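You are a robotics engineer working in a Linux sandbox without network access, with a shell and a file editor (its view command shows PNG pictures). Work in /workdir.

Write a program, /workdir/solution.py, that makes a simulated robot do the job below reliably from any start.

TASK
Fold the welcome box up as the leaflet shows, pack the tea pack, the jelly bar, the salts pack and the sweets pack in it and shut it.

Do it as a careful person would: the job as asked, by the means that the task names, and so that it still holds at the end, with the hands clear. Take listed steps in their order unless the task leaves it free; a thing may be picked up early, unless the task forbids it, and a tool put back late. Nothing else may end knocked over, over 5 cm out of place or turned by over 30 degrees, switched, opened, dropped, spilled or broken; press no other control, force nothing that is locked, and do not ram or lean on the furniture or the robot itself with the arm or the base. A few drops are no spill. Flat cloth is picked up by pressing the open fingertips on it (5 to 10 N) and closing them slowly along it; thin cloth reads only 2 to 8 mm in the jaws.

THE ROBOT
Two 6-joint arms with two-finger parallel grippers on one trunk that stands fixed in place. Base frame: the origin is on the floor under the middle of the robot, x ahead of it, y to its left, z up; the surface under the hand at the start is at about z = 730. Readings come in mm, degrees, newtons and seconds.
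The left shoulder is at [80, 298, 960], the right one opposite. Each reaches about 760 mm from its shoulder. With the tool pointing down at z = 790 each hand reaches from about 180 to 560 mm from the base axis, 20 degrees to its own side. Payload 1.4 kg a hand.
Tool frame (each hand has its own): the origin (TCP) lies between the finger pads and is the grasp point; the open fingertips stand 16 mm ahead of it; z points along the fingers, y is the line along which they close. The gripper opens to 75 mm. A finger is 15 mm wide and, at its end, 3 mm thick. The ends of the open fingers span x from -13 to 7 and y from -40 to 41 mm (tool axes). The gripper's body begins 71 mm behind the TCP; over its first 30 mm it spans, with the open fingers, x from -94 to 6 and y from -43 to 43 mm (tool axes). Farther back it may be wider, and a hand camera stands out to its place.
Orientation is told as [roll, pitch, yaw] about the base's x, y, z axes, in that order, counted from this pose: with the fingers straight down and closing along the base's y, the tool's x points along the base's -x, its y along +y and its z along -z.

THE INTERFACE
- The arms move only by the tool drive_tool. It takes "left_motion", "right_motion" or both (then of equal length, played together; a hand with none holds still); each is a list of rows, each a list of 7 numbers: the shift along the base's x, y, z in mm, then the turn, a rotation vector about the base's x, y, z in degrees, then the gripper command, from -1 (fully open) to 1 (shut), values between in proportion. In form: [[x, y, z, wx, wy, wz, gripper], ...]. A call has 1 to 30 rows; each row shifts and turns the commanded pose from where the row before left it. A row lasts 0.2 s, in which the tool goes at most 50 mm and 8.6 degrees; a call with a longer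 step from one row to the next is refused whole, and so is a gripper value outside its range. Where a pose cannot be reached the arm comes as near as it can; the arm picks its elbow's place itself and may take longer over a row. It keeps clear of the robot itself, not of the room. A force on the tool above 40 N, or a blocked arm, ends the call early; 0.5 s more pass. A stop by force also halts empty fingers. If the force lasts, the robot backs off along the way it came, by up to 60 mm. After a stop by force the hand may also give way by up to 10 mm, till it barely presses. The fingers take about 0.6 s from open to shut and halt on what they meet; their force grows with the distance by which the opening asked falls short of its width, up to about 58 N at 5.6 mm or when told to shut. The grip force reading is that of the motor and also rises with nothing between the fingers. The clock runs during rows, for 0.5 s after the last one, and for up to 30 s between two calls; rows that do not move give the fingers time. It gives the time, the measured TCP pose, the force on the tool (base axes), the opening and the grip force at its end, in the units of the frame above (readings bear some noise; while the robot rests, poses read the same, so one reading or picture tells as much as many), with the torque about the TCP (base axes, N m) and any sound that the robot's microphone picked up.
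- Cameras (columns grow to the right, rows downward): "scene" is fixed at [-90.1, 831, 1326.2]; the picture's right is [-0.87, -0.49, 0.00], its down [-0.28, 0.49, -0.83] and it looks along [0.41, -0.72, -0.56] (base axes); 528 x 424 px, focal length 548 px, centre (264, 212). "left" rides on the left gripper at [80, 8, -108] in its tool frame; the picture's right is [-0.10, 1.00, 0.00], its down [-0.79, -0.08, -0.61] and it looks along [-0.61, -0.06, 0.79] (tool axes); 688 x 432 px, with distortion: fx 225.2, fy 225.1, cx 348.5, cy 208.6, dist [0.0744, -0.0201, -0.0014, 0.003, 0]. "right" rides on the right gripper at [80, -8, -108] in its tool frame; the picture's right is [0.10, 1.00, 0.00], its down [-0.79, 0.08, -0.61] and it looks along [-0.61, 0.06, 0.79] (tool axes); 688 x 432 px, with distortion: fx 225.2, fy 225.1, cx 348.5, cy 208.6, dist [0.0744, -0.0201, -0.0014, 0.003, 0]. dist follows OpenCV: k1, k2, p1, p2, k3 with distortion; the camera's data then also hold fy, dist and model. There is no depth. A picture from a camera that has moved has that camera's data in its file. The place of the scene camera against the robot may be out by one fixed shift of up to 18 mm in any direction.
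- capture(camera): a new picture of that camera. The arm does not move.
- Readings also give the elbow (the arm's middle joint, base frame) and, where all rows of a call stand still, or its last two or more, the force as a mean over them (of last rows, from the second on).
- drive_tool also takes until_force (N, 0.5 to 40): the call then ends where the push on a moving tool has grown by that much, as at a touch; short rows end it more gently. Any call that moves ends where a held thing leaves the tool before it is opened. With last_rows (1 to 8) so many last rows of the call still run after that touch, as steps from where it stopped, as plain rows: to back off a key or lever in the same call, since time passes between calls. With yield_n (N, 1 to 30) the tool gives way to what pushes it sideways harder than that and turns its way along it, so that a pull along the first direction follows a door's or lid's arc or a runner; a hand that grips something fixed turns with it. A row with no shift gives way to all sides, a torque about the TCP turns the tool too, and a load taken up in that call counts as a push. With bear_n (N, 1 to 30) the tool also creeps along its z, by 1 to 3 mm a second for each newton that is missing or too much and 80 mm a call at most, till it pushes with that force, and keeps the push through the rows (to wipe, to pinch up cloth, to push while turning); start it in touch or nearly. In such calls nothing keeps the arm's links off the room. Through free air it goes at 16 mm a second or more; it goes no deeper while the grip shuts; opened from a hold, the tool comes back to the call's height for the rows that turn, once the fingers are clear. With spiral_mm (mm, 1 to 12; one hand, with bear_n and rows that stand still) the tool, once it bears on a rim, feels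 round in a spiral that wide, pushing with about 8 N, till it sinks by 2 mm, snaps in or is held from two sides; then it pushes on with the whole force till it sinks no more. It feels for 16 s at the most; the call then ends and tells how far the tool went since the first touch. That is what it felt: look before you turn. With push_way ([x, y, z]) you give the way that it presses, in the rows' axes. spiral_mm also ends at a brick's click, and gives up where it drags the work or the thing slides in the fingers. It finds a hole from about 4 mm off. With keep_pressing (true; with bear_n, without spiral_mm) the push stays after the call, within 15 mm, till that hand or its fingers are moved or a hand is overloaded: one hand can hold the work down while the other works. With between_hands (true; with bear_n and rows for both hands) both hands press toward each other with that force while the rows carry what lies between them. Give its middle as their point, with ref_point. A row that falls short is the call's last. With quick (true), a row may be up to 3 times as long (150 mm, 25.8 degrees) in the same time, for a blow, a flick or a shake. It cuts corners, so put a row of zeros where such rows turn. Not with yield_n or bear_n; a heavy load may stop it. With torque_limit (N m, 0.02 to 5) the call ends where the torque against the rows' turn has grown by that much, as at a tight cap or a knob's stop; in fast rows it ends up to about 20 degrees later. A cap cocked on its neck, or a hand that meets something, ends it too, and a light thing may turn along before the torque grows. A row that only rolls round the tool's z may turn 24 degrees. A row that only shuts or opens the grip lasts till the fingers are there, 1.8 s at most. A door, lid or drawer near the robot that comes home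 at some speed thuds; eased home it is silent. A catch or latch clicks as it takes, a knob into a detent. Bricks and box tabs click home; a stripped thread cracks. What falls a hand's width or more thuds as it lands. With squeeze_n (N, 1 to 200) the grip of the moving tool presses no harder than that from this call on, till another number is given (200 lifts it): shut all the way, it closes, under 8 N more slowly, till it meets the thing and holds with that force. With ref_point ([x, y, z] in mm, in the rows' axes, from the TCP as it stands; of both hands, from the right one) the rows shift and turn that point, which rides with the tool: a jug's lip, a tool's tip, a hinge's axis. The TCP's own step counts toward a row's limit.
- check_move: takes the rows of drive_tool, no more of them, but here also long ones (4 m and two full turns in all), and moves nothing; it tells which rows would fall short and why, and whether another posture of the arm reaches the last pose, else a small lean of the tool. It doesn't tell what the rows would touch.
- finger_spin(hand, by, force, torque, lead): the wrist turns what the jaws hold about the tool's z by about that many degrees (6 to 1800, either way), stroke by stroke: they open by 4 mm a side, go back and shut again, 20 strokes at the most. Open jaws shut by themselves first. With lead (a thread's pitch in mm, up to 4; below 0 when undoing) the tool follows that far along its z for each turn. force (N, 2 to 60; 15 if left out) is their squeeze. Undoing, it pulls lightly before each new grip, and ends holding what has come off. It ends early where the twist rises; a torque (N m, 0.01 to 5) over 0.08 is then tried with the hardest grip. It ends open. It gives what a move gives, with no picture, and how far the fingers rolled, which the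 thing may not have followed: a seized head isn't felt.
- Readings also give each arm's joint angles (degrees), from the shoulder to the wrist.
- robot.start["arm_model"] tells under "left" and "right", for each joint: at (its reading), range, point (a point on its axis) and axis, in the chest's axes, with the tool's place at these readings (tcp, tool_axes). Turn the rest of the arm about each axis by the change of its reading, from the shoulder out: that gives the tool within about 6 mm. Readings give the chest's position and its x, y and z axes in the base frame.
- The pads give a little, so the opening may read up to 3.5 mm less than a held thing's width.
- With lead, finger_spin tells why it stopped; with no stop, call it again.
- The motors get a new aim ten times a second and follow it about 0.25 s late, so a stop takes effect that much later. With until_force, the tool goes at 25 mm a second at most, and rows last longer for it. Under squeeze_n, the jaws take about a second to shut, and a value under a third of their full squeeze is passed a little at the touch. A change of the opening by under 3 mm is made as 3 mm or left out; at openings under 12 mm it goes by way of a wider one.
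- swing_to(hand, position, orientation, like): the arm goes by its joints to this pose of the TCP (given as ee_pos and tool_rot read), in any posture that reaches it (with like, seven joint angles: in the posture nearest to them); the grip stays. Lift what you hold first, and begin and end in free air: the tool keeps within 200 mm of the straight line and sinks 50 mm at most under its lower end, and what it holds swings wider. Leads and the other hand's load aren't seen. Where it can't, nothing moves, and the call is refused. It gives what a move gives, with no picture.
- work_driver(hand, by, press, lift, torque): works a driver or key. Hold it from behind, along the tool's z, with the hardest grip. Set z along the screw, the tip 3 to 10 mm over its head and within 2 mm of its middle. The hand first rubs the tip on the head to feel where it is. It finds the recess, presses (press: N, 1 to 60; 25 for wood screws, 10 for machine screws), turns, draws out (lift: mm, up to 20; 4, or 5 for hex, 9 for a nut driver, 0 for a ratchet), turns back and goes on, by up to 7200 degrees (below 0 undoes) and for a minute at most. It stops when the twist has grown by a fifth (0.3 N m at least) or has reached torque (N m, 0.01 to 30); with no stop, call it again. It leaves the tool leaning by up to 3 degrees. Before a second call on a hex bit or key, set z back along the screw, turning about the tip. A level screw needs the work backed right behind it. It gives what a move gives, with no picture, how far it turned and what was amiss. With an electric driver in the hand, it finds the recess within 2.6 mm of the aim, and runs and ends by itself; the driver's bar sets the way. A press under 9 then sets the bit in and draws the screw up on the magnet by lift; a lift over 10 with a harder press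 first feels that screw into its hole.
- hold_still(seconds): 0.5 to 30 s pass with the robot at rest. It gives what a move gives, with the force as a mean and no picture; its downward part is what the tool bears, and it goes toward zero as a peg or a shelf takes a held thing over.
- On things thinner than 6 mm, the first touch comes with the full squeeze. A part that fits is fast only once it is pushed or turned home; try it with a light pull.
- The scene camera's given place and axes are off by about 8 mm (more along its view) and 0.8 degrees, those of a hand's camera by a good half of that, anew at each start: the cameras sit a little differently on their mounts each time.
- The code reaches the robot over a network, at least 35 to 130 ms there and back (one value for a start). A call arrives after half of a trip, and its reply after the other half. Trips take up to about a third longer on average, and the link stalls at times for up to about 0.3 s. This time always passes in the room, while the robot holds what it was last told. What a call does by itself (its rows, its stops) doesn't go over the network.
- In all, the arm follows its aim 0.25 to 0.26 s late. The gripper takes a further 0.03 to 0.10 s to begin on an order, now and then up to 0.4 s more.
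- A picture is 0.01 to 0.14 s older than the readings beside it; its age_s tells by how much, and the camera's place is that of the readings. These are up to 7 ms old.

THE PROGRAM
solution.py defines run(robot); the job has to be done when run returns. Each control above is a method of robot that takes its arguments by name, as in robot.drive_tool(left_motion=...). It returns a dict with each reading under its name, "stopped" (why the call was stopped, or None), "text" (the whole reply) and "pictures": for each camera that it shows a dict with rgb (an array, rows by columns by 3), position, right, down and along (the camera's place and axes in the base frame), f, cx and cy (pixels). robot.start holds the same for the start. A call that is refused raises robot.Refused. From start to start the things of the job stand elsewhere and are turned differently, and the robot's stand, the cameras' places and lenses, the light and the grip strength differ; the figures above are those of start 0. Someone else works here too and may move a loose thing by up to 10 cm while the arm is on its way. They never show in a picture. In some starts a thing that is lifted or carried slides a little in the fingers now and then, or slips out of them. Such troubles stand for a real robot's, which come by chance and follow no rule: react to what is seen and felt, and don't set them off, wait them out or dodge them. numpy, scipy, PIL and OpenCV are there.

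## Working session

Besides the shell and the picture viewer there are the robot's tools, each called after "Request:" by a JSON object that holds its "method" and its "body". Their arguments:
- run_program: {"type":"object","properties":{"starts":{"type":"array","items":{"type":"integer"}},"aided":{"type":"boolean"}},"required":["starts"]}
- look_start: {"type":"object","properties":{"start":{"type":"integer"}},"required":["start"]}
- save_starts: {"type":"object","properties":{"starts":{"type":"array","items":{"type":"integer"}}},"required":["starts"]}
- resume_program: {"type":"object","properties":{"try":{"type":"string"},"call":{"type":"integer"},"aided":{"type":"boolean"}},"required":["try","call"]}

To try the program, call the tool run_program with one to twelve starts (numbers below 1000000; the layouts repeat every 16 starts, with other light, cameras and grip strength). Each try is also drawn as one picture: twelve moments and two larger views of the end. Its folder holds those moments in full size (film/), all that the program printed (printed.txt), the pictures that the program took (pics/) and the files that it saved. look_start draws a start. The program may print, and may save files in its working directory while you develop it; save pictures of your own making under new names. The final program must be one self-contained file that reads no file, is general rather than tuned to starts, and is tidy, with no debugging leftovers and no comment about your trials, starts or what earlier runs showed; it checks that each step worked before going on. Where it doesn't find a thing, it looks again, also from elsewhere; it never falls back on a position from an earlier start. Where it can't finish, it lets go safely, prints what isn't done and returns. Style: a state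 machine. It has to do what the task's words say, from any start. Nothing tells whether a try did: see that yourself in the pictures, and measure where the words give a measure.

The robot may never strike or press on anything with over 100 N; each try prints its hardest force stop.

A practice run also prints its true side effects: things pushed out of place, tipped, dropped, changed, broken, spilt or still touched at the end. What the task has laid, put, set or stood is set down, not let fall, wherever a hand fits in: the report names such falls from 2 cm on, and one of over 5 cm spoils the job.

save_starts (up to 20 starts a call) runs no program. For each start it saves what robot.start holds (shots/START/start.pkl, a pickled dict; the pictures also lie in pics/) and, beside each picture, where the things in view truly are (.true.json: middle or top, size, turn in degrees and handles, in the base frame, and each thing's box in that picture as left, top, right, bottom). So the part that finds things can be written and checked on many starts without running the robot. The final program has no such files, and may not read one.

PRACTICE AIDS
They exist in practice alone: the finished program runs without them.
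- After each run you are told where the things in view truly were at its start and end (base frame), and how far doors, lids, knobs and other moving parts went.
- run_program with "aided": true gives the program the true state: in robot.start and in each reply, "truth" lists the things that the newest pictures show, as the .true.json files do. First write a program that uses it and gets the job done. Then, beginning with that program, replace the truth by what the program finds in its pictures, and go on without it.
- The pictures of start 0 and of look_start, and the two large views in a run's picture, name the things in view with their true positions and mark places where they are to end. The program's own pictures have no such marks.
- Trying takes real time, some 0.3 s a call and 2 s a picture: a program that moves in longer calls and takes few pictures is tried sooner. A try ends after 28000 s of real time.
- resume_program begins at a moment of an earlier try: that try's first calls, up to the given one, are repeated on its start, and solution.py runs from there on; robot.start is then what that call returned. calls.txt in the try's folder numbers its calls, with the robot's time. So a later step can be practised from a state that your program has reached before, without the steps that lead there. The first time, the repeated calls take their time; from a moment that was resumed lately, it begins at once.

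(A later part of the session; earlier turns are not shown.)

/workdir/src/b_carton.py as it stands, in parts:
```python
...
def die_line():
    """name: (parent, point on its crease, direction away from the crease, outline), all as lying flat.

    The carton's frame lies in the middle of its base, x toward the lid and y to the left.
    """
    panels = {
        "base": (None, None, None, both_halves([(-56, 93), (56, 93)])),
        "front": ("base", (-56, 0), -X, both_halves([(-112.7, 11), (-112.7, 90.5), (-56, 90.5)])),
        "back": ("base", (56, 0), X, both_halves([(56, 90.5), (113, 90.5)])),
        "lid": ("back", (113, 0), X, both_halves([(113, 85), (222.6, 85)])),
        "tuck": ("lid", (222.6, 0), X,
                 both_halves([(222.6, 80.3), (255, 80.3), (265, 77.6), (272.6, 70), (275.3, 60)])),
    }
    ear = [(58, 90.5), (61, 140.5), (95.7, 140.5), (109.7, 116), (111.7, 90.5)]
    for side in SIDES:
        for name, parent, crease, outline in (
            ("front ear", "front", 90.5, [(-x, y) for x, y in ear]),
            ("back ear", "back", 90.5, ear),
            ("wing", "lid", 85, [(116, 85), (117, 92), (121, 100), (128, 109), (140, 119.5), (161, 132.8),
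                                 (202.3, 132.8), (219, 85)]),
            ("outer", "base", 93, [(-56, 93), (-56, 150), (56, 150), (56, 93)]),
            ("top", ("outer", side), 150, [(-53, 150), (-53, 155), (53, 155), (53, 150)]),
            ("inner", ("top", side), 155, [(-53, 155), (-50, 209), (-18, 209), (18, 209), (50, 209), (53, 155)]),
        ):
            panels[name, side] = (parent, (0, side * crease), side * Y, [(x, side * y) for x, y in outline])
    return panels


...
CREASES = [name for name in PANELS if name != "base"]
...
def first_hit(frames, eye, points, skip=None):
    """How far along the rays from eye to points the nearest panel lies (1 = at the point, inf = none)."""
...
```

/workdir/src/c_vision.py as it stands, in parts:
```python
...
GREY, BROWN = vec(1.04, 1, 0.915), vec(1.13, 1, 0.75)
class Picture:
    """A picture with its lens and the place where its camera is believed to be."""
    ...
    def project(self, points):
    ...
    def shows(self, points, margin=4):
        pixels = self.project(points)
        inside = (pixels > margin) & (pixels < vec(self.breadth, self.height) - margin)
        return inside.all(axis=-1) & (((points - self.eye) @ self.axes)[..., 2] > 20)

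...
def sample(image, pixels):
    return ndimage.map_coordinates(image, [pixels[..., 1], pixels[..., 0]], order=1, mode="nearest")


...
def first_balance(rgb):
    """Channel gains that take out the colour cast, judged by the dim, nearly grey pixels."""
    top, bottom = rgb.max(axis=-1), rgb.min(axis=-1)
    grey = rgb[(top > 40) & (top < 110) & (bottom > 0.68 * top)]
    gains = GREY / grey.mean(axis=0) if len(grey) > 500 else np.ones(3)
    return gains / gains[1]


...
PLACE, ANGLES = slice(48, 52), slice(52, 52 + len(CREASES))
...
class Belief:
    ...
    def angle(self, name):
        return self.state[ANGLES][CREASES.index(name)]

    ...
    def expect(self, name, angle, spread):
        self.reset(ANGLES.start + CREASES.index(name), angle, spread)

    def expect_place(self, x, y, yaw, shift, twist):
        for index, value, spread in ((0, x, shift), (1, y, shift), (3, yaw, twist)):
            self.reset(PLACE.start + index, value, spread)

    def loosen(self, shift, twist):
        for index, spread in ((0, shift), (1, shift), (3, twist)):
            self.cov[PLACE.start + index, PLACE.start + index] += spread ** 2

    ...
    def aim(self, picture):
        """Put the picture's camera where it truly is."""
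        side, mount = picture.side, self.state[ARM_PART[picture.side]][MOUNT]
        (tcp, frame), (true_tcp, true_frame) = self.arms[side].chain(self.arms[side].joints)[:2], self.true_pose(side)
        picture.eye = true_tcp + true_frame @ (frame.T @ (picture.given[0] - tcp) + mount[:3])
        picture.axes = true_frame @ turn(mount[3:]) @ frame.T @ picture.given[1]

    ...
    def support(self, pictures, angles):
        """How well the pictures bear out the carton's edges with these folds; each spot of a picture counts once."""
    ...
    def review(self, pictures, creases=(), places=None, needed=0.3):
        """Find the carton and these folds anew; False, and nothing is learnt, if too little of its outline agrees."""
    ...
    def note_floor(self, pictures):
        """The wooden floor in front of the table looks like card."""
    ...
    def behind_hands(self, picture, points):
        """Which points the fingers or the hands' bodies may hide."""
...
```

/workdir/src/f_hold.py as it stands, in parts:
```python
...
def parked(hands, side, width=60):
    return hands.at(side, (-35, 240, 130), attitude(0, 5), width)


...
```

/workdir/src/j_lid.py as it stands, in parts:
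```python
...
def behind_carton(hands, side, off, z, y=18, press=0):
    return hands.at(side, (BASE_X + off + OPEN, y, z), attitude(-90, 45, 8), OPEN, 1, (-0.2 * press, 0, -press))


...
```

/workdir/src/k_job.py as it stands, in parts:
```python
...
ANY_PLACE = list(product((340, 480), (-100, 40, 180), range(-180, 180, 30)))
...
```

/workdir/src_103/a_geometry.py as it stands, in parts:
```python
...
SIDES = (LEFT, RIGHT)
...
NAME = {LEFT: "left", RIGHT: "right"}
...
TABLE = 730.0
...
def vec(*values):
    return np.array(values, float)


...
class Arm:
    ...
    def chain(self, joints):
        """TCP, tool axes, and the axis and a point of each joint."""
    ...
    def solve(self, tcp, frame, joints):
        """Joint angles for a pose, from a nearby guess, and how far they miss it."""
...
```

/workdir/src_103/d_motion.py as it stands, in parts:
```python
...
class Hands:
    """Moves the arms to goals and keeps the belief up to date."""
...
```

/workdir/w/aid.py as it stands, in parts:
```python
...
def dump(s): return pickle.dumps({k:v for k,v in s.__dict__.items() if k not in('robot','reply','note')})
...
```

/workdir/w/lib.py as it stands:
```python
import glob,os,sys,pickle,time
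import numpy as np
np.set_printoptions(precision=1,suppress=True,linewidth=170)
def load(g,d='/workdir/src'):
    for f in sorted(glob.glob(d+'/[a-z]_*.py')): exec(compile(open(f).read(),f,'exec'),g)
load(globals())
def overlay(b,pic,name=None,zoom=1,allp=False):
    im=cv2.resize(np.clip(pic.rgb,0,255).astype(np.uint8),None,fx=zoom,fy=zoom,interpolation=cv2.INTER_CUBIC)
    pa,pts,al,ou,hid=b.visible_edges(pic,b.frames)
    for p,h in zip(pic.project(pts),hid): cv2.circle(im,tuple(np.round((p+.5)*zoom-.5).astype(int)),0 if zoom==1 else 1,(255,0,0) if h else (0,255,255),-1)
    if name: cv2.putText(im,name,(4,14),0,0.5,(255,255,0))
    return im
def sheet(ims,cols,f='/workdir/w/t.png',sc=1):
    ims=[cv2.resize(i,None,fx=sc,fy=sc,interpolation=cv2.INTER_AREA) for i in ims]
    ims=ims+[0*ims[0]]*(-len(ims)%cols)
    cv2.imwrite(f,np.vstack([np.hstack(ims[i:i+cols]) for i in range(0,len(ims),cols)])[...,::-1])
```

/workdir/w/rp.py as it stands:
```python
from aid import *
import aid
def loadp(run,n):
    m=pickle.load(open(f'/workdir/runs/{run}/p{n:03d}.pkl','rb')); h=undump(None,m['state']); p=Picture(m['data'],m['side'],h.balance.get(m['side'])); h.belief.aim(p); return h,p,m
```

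View /tmp/m.png

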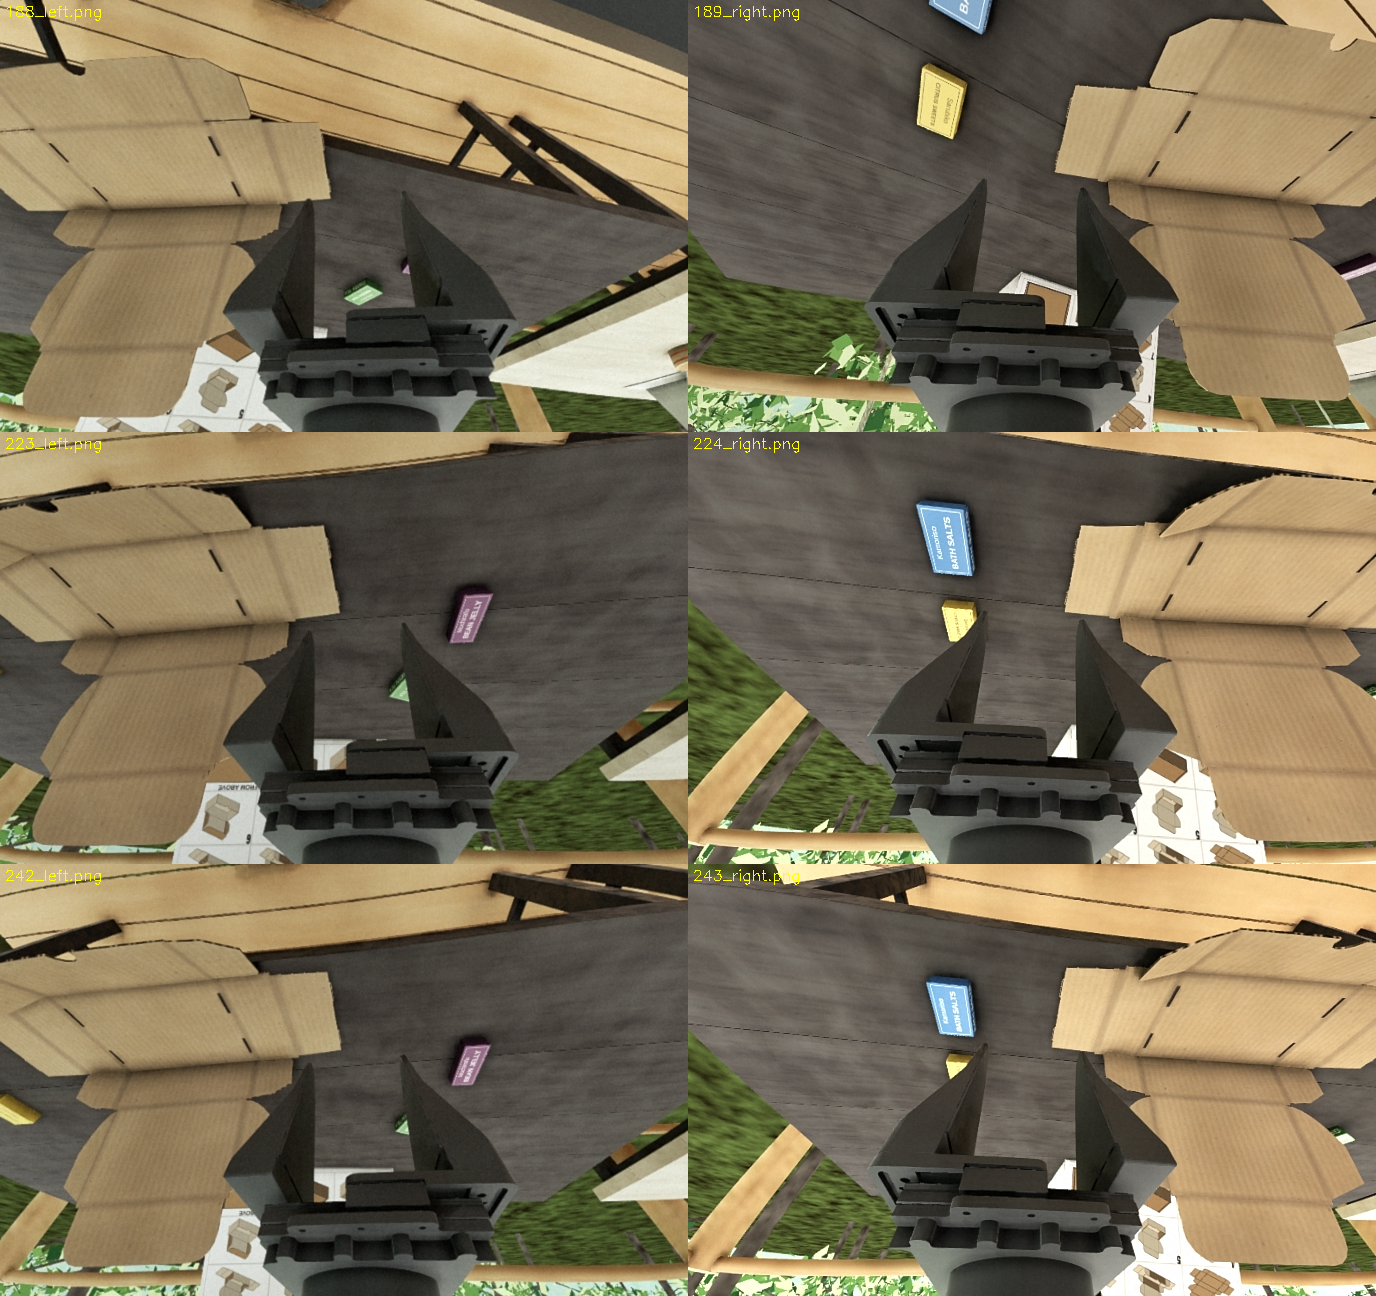

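```bash
cd /workdir && cat > w/re.py.txt <<'EOF'
EOF
rm w/re.py.txt; cat > w/ur.py <<'EOF'
"""offline looks on the pictures of an unaided run"""
import sys; sys.path.insert(0,'/workdir/w')
from lib import *
import json,types
class U:
    def __init__(s,run,start):
        s.P=f'/workdir/runs/{run}_start{start}/pics/'; st=pickle.load(open(f'/workdir/shots/{start}/start.pkl','rb'))
        s.h=Hands(types.SimpleNamespace(start=st)); s.b=s.h.belief; s.mount={}
        for side in SIDES:
            a=s.h.arms[side]; d=json.load(open(s.P+f'000_{NAME[side]}.json')); tcp,fr=a.chain(a.joints)[:2]
            s.mount[side]=fr.T@(np.array(d['position'])-tcp), fr.T@Rotation.from_matrix(np.array([d['right'],d['down'],d['along']]).T).as_matrix()
    def data(s,n):
        f=glob.glob(s.P+f'{n:03d}_*.png')[0]; side=1 if 'left' in f else -1; d=json.load(open(f[:-3]+'json')); d['rgb']=cv2.imread(f)[...,::-1].copy(); return side,d
    def pose(s,n,w):
        side,d=s.data(n); a=s.h.arms[side]; ax=Rotation.from_matrix(np.array([d['right'],d['down'],d['along']]).T).as_matrix()
        fr=ax@s.mount[side][1].T; tcp=np.array(d['position'])-fr@s.mount[side][0]; a.joints,m=a.solve(tcp,fr,a.joints); a.width=w
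    def pics(s,ns,w):
        for n in ns: s.pose(n,w)
        out=[]
        for n in ns:
            side,d=s.data(n); p=Picture(d,side,s.h.balance.get(side)); s.b.aim(p); out.append(p)
        return out
    def show(s,*c): print(np.round(s.b.place,1),getattr(s.b,'agreement',0).__round__(2),{str(k):round(s.b.angle(k)) for k in c})
EOF
cat > /tmp/r120.py <<'EOF'
import sys; sys.path.insert(0,'/workdir/w')
from ur import *
print([os.path.basename(f)[:-4] for f in sorted(glob.glob('/workdir/runs/103_start120/pics/*.png'))][:40])
u=U('103',120); h,b=u.h,u.b
p=u.pics([2,3],0); b.note_floor(p); b.loosen(100,90); h.review(p,(),ANY_PLACE,.5); u.show()
p=u.pics([6,7],0); b.note_floor(p); h.review(p); u.show(); print('edge',b.table_edge)
b.expect_place(358,0,4,30,10); p=u.pics([100,101],75); h.review(p); u.show()
p=u.pics([103,104],75); h.review(p); u.show()
b.expect_place(393,0,16,20,10); b.expect('back',80,7)
def insp(ns,*c):
    x,y,_,yaw=b.place; near=list(product(x+vec(-60,0,60),y+vec(-60,0,60),yaw+vec(-20,0,20))); p=u.pics(ns,60); h.review(p,c,near); u.show(*c); return p
insp([143,144],'back',('back ear',-1),('wing',-1))
insp([188,189],'back','front',('front ear',-1),('front ear',1))
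b.place[[0,1,3]]=408,0,0; b.expect('front',50,7); b.expect(('front ear',-1),15,7)
pickle.dump((b.state,b.cov),open('/tmp/b120.pkl','wb'))
p=insp([223,224],'front','back',('front ear',-1)); ims=[overlay(b,q) for q in p]
ang=b.state[ANGLES].copy(); i=CREASES.index('front')
for a in range(0,100,6): ang[i]=a; print(a,round(b.support(p,ang),1),end=' | ')
b.place[[0,1,3]]=364,0,0; p=insp([242,243],'front','back',('front ear',-1)); ims+=[overlay(b,q) for q in p]
sheet(ims,2,'/tmp/m.png')
EOF
python /tmp/r120.py; cat > /tmp/r121.py <<'EOF'
import sys; sys.path.insert(0,'/workdir/w')
from ur import *
u=U('103',121); h,b=u.h,u.b; a=h.arms[1]; print(a.limits.T)
for place in ((376,8,-7),(364,0,-2),(390,0,-12),(390,0,8),(340,0,-12)):
    b.place[[0,1,3]]=place; j=a.joints; print(place)
    for g in [parked(h,1)]+[behind_carton(h,1,*k) for k in ((22,110,170),(26,60),(20,20),(10,-8))]:
        j,m=a.solve(g.tcp,g.frame,j); print('  ',g.tcp,j,round(m,1))
EOF
python /tmp/r121.py
```

```text
['000_left', '000_right', '000_scene', '002_left', '003_right', '006_left', '007_right', '011_right', '024_right', '036_left', '037_right', '040_left', '041_right', '045_right', '061_left', '062_right', '073_left', '074_right', '081_left', '082_right', '093_left', '094_right', '096_left', '097_right', '100_left', '101_right', '103_left', '104_right', '108_left', '115_right', '143_left', '144_right', '150_left', '151_right', '161_left', '162_right', '166_left', '173_right', '188_left', '189_right']
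[459.8  47.4 730.5  -2.9] 0.68 {}
[458.8  45.  730.2  -1.1] 0.74 {}
edge 326
[350.8   8.2 729.9   5.8] 0.56 {}
[353.5   8.4 728.    5.9] 0.69 {}
[388.5   8.1 727.6  25. ] 0.53 {'back': 77, "('back ear', -1)": 10, "('wing', -1)": -19}
[387.1   2.8 727.4  18.1] 0.51 {'back': 72, 'front': 5, "('front ear', -1)": 2, "('front ear', 1)": 60}
[390.6  13.2 727.1   2.4] 0.61 {'front': 44, 'back': 71, "('front ear', -1)": 18}
0 204.3 | 6 207.8 | 12 206.6 | 18 207.9 | 24 212.6 | 30 216.4 | 36 222.6 | 42 259.2 | 48 234.2 | 54 228.0 | 60 225.6 | 66 226.0 | 72 229.6 | 78 229.0 | 84 229.6 | 90 212.0 | 96 213.5 | [364.7   2.6 727.2   1.1] 0.47 {'front': 73, 'back': 70, "('front ear', -1)": 12}
[[-148.  -88.   36.  -88.    2. -118.]
 [ 173.  118.  175.   88.  178.  118.]]
(376, 8, -7)
   [375.7 249.8 875. ] [  8.9  19.3 105.6  50.1  90.2   1.9] 0.0
   [514.5 168.  859.9] [  5.7  59.6  47.2  82.4  45.2 -91.8] 0.1
   [499.9  16.6 809.9] [ 23.   62.5  53.   56.3  45.  -67.3] 0.0
   [494.   17.4 769.9] [ 23.2  64.2  59.2  48.2  45.  -67. ] 0.0
   [484.   18.6 741.9] [ 23.5  64.7  65.1  41.5  45.1 -66.6] 0.0
(364, 0, -2)
   [342.6 240.9 875. ] [ 10.9  13.  113.9  48.2  90.8   8.9] 0.0
   [488.  171.4 859.9] [  5.4  47.3  69.7  67.5  44.6 -85.2] 0.0
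   [486.7  19.4 809.9] [ 23.4  54.7  68.3  43.6  46.  -59.9] 0.0
   [480.7  19.6 769.9] [ 23.7  57.4  73.1  35.9  46.1 -59.5] 0.0
   [470.7  19.9 741.9] [ 24.1  58.7  77.7  29.5  46.2 -58.9] 0.0
(390, 0, -12)
   [410.8 240.9 875. ] [ 9.7 26.7 95.  53.3 89.8 -2.3] 0.0
   [541.9 147.3 859.9] [  8.   74.9  36.   88.   45.7 -95. ] 89.2
   [514.2  -2.2 809.9] [ 24.3  76.   36.   73.9  44.6 -72.3] 70.6
   [508.3  -1.  769.9] [ 24.4  76.8  36.   65.   44.6 -72.3] 17.2
   [498.5   1.1 741.9] [ 24.6  74.9  44.   56.3  44.6 -72.1] 0.0
(390, 0, 8)
   [327.1 233.5 875. ] [ 11.9  10.  117.6  47.7  91.7  19.8] 0.1
   [482.3 190.4 859.9] [  2.8  39.8  82.9  54.4  44.5 -74.6] 0.0
   [507.5  40.4 809.9] [ 20.6  52.1  73.8  34.3  48.1 -50.5] 0.0
   [501.5  39.6 769.9] [ 20.9  55.2  78.1  26.7  48.2 -50. ] 0.0
   [491.6  38.2 741.9] [ 21.5  56.9  82.2  20.4  48.4 -49.3] 0.0
(340, 0, -12)
   [360.8 240.9 875. ] [ 11.2  16.7 109.2  49.2  89.9  -0.8] 0.0
   [491.9 147.3 859.9] [  8.8  56.1  53.9  81.1  45.5 -94.5] 0.1
   [464.2  -2.2 809.9] [ 26.6  57.9  61.9  53.4  44.8 -69.2] 0.0
   [458.3  -1.  769.9] [ 26.8  60.1  67.2  45.7  44.9 -69. ] 0.0
   [448.5   1.1 741.9] [ 27.1  61.1  72.4  39.2  44.9 -68.5] 0.0
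```

```bash
cd /workdir && cat > /tmp/r121.py <<'EOF'
import sys; sys.path.insert(0,'/workdir/w')
from ur import *
u=U('103',121); h,b=u.h,u.b; a=h.arms[1]
def margin(goals):
    j=a.joints; worst=99
    for g in goals:
        j,m=a.solve(g.tcp,g.frame,j); mm=np.minimum(j-a.limits[:,0],a.limits[:,1]-j); worst=min(worst,mm.min()-m)
    return worst
for keys in (((22,110,170),(26,60),(20,20),(10,-8)),((16,55,135),(22,45),(20,20),(10,-8)),((16,45,130),(20,35),(10,-8))):
    print(keys)
    for yaw in (-12,-7,-2,3,8):
        row=[]
        for x,y in ((340,0),(352,0),(364,0),(376,0),(390,0),(376,20),(376,-20),(364,-26)):
            b.place[[0,1,3]]=x,y,yaw; row.append(margin([parked(h,1)]+[behind_carton(h,1,*k) for k in keys]))
        print(yaw,np.round(row))
import collections
for s in range(16):
    st=pickle.load(open(f'/workdir/shots/{s}/start.pkl','rb')); print(s,np.round(st['chest position']),end=' ')
EOF
python /tmp/r121.py; cat >> /tmp/r120.py <<'EOF'
print()
ang=b.state[ANGLES].copy()
for a in range(0,100,6): ang[i]=a; print(a,round(b.support(p,ang),1),end=' | ')
EOF
python /tmp/r120.py | tail -1; grep -h "LID" runs/099_*/out.txt | grep "^#" | head -20 | cut -c1-100
```

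```text
((22, 110, 170), (26, 60), (20, 20), (10, -8))
-12 [  7.   3. -10. -47. -89. -45. -54. -14.]
-7 [17. 14. 10.  6. -9.  4.  9. 13.]
-2 [25. 23. 20. 18. 14. 15. 20. 24.]
3 [33. 31. 29. 27. 24. 24. 30. 33.]
8 [41. 39. 38. 36. 34. 33. 39. 41.]
((16, 55, 135), (22, 45), (20, 20), (10, -8))
-12 [ 24.  20.  16.   7. -40.   9.   1.   9.]
-7 [33. 30. 26. 19. 10. 21. 16. 22.]
-2 [40. 39. 35. 29. 22. 31. 27. 31.]
3 [41. 41. 41. 38. 32. 40. 36. 40.]
8 [41. 41. 41. 41. 40. 41. 40. 41.]
((16, 45, 130), (20, 35), (10, -8))
-12 [ 26.  23.  18.   9. -24.  10.   4.  12.]
-7 [35. 32. 28. 21. 12. 24. 18. 23.]
-2 [41. 40. 36. 31. 24. 33. 28. 33.]
3 [41. 41. 41. 39. 33. 40. 37. 40.]
8 [41. 41. 41. 41. 40. 41. 40. 41.]
0 [  0.  -0. 960.] 1 [  0.  -0. 960.] 2 [ -0.   0. 960.] 3 [ -0.   0. 960.] 4 [ -0.   0. 960.] 5 [ -0.   0. 960.] 6 [  0.   0. 960.] 7 [  0.  -0. 960.] 8 [ -0.  -0. 960.] 9 [  0.   0. 960.] 10 [ -0.   0. 960.] 11 [  0.   0. 960.] 12 [  0.   0. 960.] 13 [ -0.  -0. 960.] 14 [  0.  -0. 960.] 15 [  0.  -0. 960.] 0 220.5 | 6 223.4 | 12 227.5 | 18 225.6 | 24 231.6 | 30 228.6 | 36 236.2 | 42 232.8 | 48 235.6 | 54 234.4 | 60 234.2 | 66 232.0 | 72 242.8 | 78 281.3 | 84 227.0 | 90 227.2 | 96 229.2 | # LID 616-642 t=964 B(351 5 0)2 LBE=90 LIW=91 LLW=95 LOW=90 LWT=88 RBE=90 RFE=90 RIW=92 RLW=95 ROW=9
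# LID 642-645 t=966 B(351 5 0)2 LBE=90 LIW=91 LLW=95 LOW=90 LWT=88 RBE=90 RFE=90 RIW=92 RLW=95 ROW=9
# LID 485-511 t=808 B(362 10 0)-5 LFE=90 LIW=90 LLW=95 LOW=90 LWT=90 RBE=90 RIW=92 RLW=93 ROW=90 RWT
# LID 511-514 t=809 B(362 10 0)-5 LBE=90 LFE=90 LIW=90 LLW=95 LOW=90 LWT=90 RIW=92 RLW=93 ROW=90 RWT
# LID 524-550 t=864 B(377 2 0)3 LFE=90 LIW=92 LLW=94 LOW=90 LWT=88 RFE=90 RIW=92 RLW=95 ROW=90 RWT=8
# LID 550-553 t=865 B(377 2 0)3 LFE=90 LIW=92 LLW=94 LOW=90 LWT=88 RFE=90 RIW=92 RLW=95 ROW=90 RWT=8
# LID 777-803 t=1165 B(360 -11 0)-4 LFE=90 LIW=92 LLW=93 LOW=90 LWT=87 RBE=90 RFE=90 RIW=87 RLW=94 R
# LID 803-806 t=1167 B(360 -11 0)-4 LFE=90 LIW=92 LLW=93 LOW=90 LWT=87 RBE=90 RFE=90 RIW=87 RLW=94 R
# LID 505-531 t=824 B(364 -7 0)0 LFE=90 LIW=91 LLW=97 LOW=90 LWT=88 RFE=90 RIW=90 RLW=95 ROW=90 RWT=
# LID 531-534 t=826 B(364 -7 0)0 LFE=90 LIW=91 LLW=97 LOW=90 LWT=88 RFE=90 RIW=90 RLW=95 ROW=90 RWT=
# LID 501-527 t=856 B(367 7 0)-3 LFE=90 LIW=92 LLW=94 LOW=90 LWT=87 RFE=90 RIW=90 RLW=96 ROW=90 RWT=
# LID 527-530 t=857 B(367 7 0)-3 LFE=90 LIW=92 LLW=94 LOW=90 LWT=87 RFE=90 RIW=90 RLW=96 ROW=90 RWT=
# LID 532-558 t=865 B(359 4 0)-16 LBE=90 LFE=90 LIW=92 LLW=96 LOW=90 LWT=88 RBE=90 RFE=90 RIW=92 RLW
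# LID 558-561 t=867 B(359 4 0)-16 LBE=90 LFE=90 LIW=92 LLW=96 LOW=90 LWT=88 RBE=90 RFE=90 RIW=92 ROW
# LID 507-533 t=839 B(365 -11 0)1 LFE=90 LIW=91 LLW=93 LOW=90 LWT=89 RFE=90 RIW=91 RLW=96 ROW=90 RWT
# LID 533-536 t=840 B(365 -11 0)1 LFE=90 LIW=91 LLW=93 LOW=90 LWT=89 RFE=90 RIW=91 RLW=96 ROW=90 RWT
# LID 507-533 t=874 B(362 0 0)4 LFE=90 LIW=91 LLW=97 LOW=90 LWT=89 RFE=90 RIW=91 RLW=99 ROW=90 RWT=8
# LID 533-536 t=876 B(362 0 0)4 LFE=90 LIW=91 LLW=97 LOW=90 LWT=89 RFE=90 RIW=91 RLW=99 ROW=90 RWT=8
# LID 560-586 t=943 B(360 3 0)2 LBE=90 LFE=90 LIW=92 LLW=95 LOW=90 LWT=88 RBE=90 RFE=90 RIW=91 RLW=9
# LID 586-589 t=944 B(360 3 0)2 LBE=90 LFE=90 LIW=92 LLW=95 LOW=90 LWT=88 RBE=90 RFE=90 RIW=91 RLW=9
```

View /tmp/m.png

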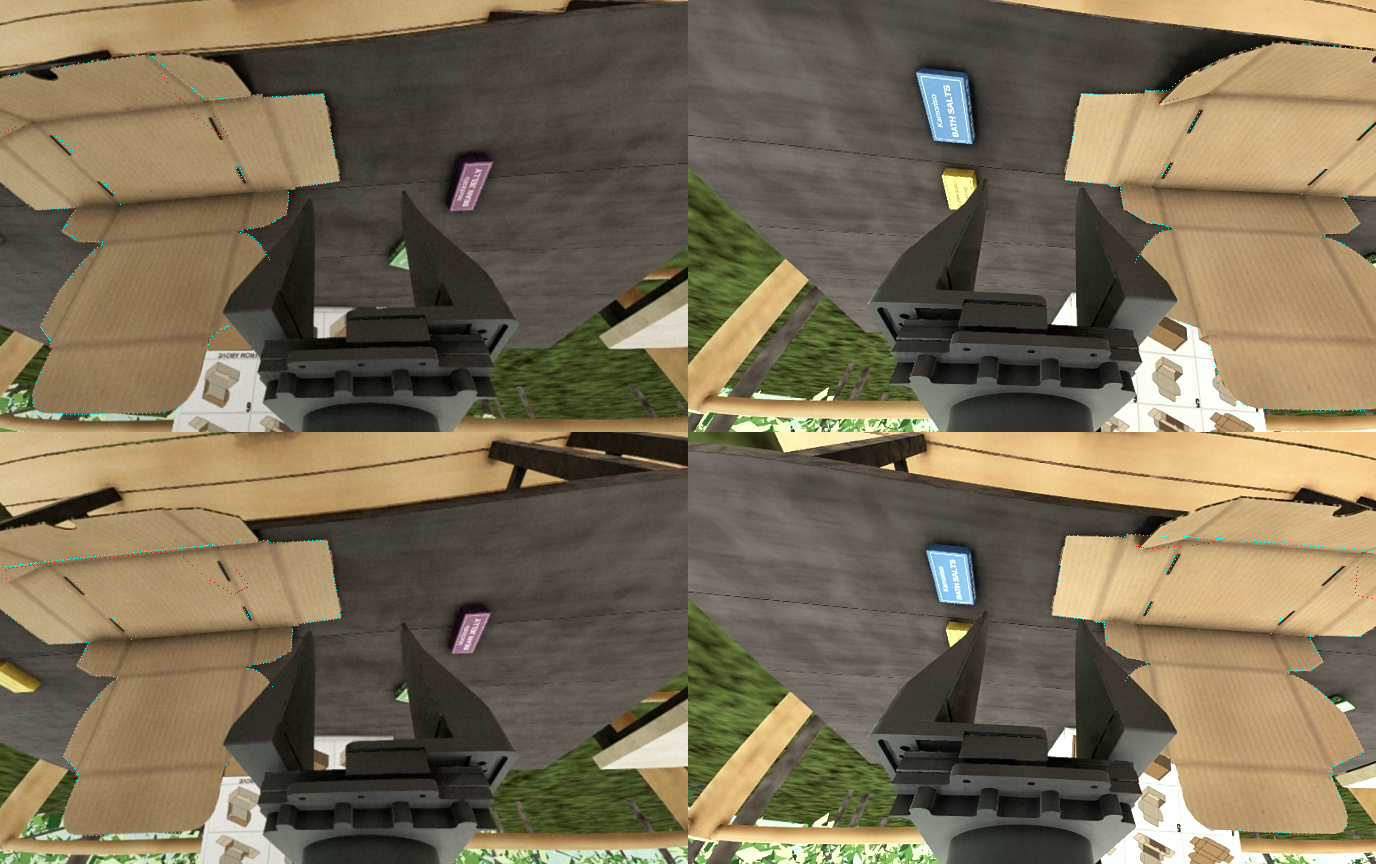

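```bash
cd /workdir && sed -n 1,70p src/e_things.py; cat > w/col2.py <<'EOF'
from rp import *
import os
def warm(c): return (c[...,0]-c[...,2])/(c[...,0]+25)
def samples(h,p):
    b=h.belief; pts=np.array([(x,y,TABLE) for x in range(340,560,12) for y in range(-330,331,12)],float)
    pts=pts[p.shows(pts)]; pts=pts[~b.behind_hands(p,pts)]
    if len(pts)<50: return None
    free=~np.isfinite(first_hit(b.frames,p.eye,pts,np.full(len(pts),-1)))
    px=p.project(pts); rgb=cv2.GaussianBlur(p.raw,(0,0),.8); c=np.stack([sample(rgb[...,k],px) for k in range(3)],1)
    return (c[free],c[~free]) if min(free.sum(),(~free).sum())>40 else None
seen=set(); D=[]
for d in sorted(glob.glob('/workdir/runs/09[0-9]_*'))[::-1]:
    run=os.path.basename(d); st=run.split('start')[-1]
    fs=sorted(glob.glob(d+'/p[0-9]*.pkl'))
    if len(fs)<60 or st in seen: continue
    seen.add(st); res={1:[],-1:[]}; first={}
    for i,f in enumerate(fs[:70]):
        if i>6 and i%3: continue
        h,p,m=loadp(run,int(os.path.basename(f)[1:-4]))
        if p.side not in h.balance: first[p.side]=first_balance(p.raw); continue
        s=samples(h,p)
        if s: res[p.side].append(s)
    for s in res:
        if res[s] and s in first: D.append((st,s,h.balance[s],first[s],res[s]))
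pickle.dump(D,open('/tmp/col.pkl','wb'))
EOF
cd w && timeout 500 python col2.py; python - <<'EOF'
import pickle,numpy as np
D=pickle.load(open('/tmp/col.pkl','rb')); GREY=np.array((1.04,1,.915))
def warm(c): return (c[...,0]-c[...,2])/(c[...,0]+25)
def hue(c): return (c[...,1]-c[...,2])/np.maximum(c[...,0]-c[...,2],1)
for name,f in (('card',lambda c,f,t:c),('first',lambda c,f,t:f),('table',lambda c,f,t:t),('c+f',lambda c,f,t:np.sqrt(c*f)),('c+t',lambda c,f,t:np.sqrt(c*t)),('.3c+.7t',lambda c,f,t:c**.3*t**.7)):
    R=[]
    for st,s,c,fi,res in D:
        t=GREY/np.median(res[0][0],0); t/=t[1]; g=f(c,fi,t)
        R.append((np.median([np.percentile(warm(a*g),80) for a,b in res]),np.median([np.percentile(warm(b*g),15) for a,b in res]),np.median([np.median(hue(b*g)) for a,b in res])))
    R=np.array(R); print(name,len(R),'table80',np.percentile(R[:,0],(0,50,90,100)).round(3),'card15',np.percentile(R[:,1],(0,10,50,100)).round(3),'hue',np.percentile(R[:,2],(0,50,100)).round(2))
EOF
```

```text
# ----------------------------------------------------------------------------- the packs and the leaflet

PACK_HEIGHT = 17.0
COMPASS = np.array([(cosd(angle), sind(angle)) for angle in range(0, 360, 15)])


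def patches(mask):
    solid = ndimage.binary_closing(ndimage.binary_opening(mask, np.ones((2, 2))), np.ones((5, 5)))
    labels, count = ndimage.label(solid)
    areas = np.bincount(labels.ravel())
    return [labels == label for label in range(1, count + 1) if 70 < areas[label] < 30000]


class Pack:
    """A pack: its look, its side and layer in the carton, and where it was last seen (x, y, yaw)."""

    def __init__(self, name, size, hues, saturation, side, layer):
        self.name, self.size, self.hues, self.saturation = name, vec(*size), hues, saturation
        self.side, self.layer = side, layer
        self.place, self.doubt = None, np.inf

    def corners(self, place, heights=(0,)):
        return np.array([turn(place[2] * Z) @ vec(*(self.size / 2 * signs), TABLE + z) + vec(*place[:2], 0)
                         for z in heights for signs in product(SIDES, SIDES)])

    def distance(self, points):
        """Level distance of the nearest of these points from the pack."""
        local = (np.array(points)[:, :2] - self.place[:2]) @ turn(self.place[2] * Z)[:2, :2]
        return np.linalg.norm(np.maximum(np.abs(local) - self.size / 2, 0), axis=1).min()

    def mask(self, picture, pale=False):
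        """The pixels of the pack's colour; pale takes in those next to them that glare has washed out."""
        hue, saturation, value = np.moveaxis(cv2.cvtColor(picture.rgb / 255, cv2.COLOR_RGB2HSV), -1, 0)
        tinted = (hue > self.hues[0]) & (hue < self.hues[1])
        strong = tinted & (saturation > self.saturation) & (saturation * value > 0.06)
        if not pale:
            return strong
        weak = tinted & (saturation > self.saturation / 2) & (saturation * value > 0.045)
        return ndimage.binary_propagation(strong, mask=weak)

    def blobs(self, picture, pale):
        """The patches of the pack's colour, whole and their bright tops, each with the heights of its corners."""
        mask, value = self.mask(picture, pale), picture.rgb.max(axis=-1)
        for whole in patches(mask):
            top = whole & mask & (value > 0.72 * np.percentile(value[whole], 60))
            for patch, heights in [(whole, (0, PACK_HEIGHT))] + [(patch, (PACK_HEIGHT,)) for patch in patches(top)]:
                yield np.argwhere(patch)[:, ::-1], heights

    def find(self, picture, pale=False):
        """Fit the pack's shape to the patches of its colour; returns its place and the doubt about it in mm."""
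        best = None, np.inf
        for pixels, heights in self.blobs(picture, pale):
            middle = picture.on_level(pixels.mean(axis=0), TABLE + PACK_HEIGHT)[0]
            if not (130 < middle[0] < 760 and abs(middle[1]) < 660):
                continue
            extent, scale = (pixels @ COMPASS.T).max(axis=0) + 0.5, np.linalg.norm(picture.slopes(middle)[:, :2], -2)

            def misfit(place):
                return (picture.project(self.corners(place, heights)) @ COMPASS.T).max(axis=0) - extent

            for yaw in (0, 60, 120):
                fit = least_squares(misfit, vec(*middle[:2], yaw), diff_step=1e-4, max_nfev=12)
                doubt = (np.sqrt(np.mean(fit.fun ** 2)) + 0.5) / scale
                if doubt < min(best[1], 9):
                    best = fit.x, doubt
        if best[1] > 3 and not pale:
            return min(best, self.find(picture, pale=True), key=lambda found: found[1])
        return best
card 62 table80 [0.072 0.107 0.137 0.161] card15 [0.239 0.276 0.293 0.32 ] hue [0.58 0.62 0.67]
first 62 table80 [0.093 0.108 0.116 0.162] card15 [0.225 0.268 0.294 0.323] hue [0.6  0.62 0.7 ]
table 62 table80 [0.093 0.105 0.115 0.138] card15 [0.228 0.265 0.291 0.318] hue [0.6  0.64 0.73]
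c+f 62 table80 [0.087 0.108 0.128 0.141] card15 [0.251 0.277 0.292 0.313] hue [0.6  0.62 0.68]
c+t 62 table80 [0.082 0.107 0.128 0.143] card15 [0.248 0.273 0.291 0.313] hue [0.59 0.63 0.68]
.3c+.7t 62 table80 [0.086 0.105 0.122 0.136] card15 [0.243 0.268 0.29  0.314] hue [0.6  0.63 0.7 ]
```

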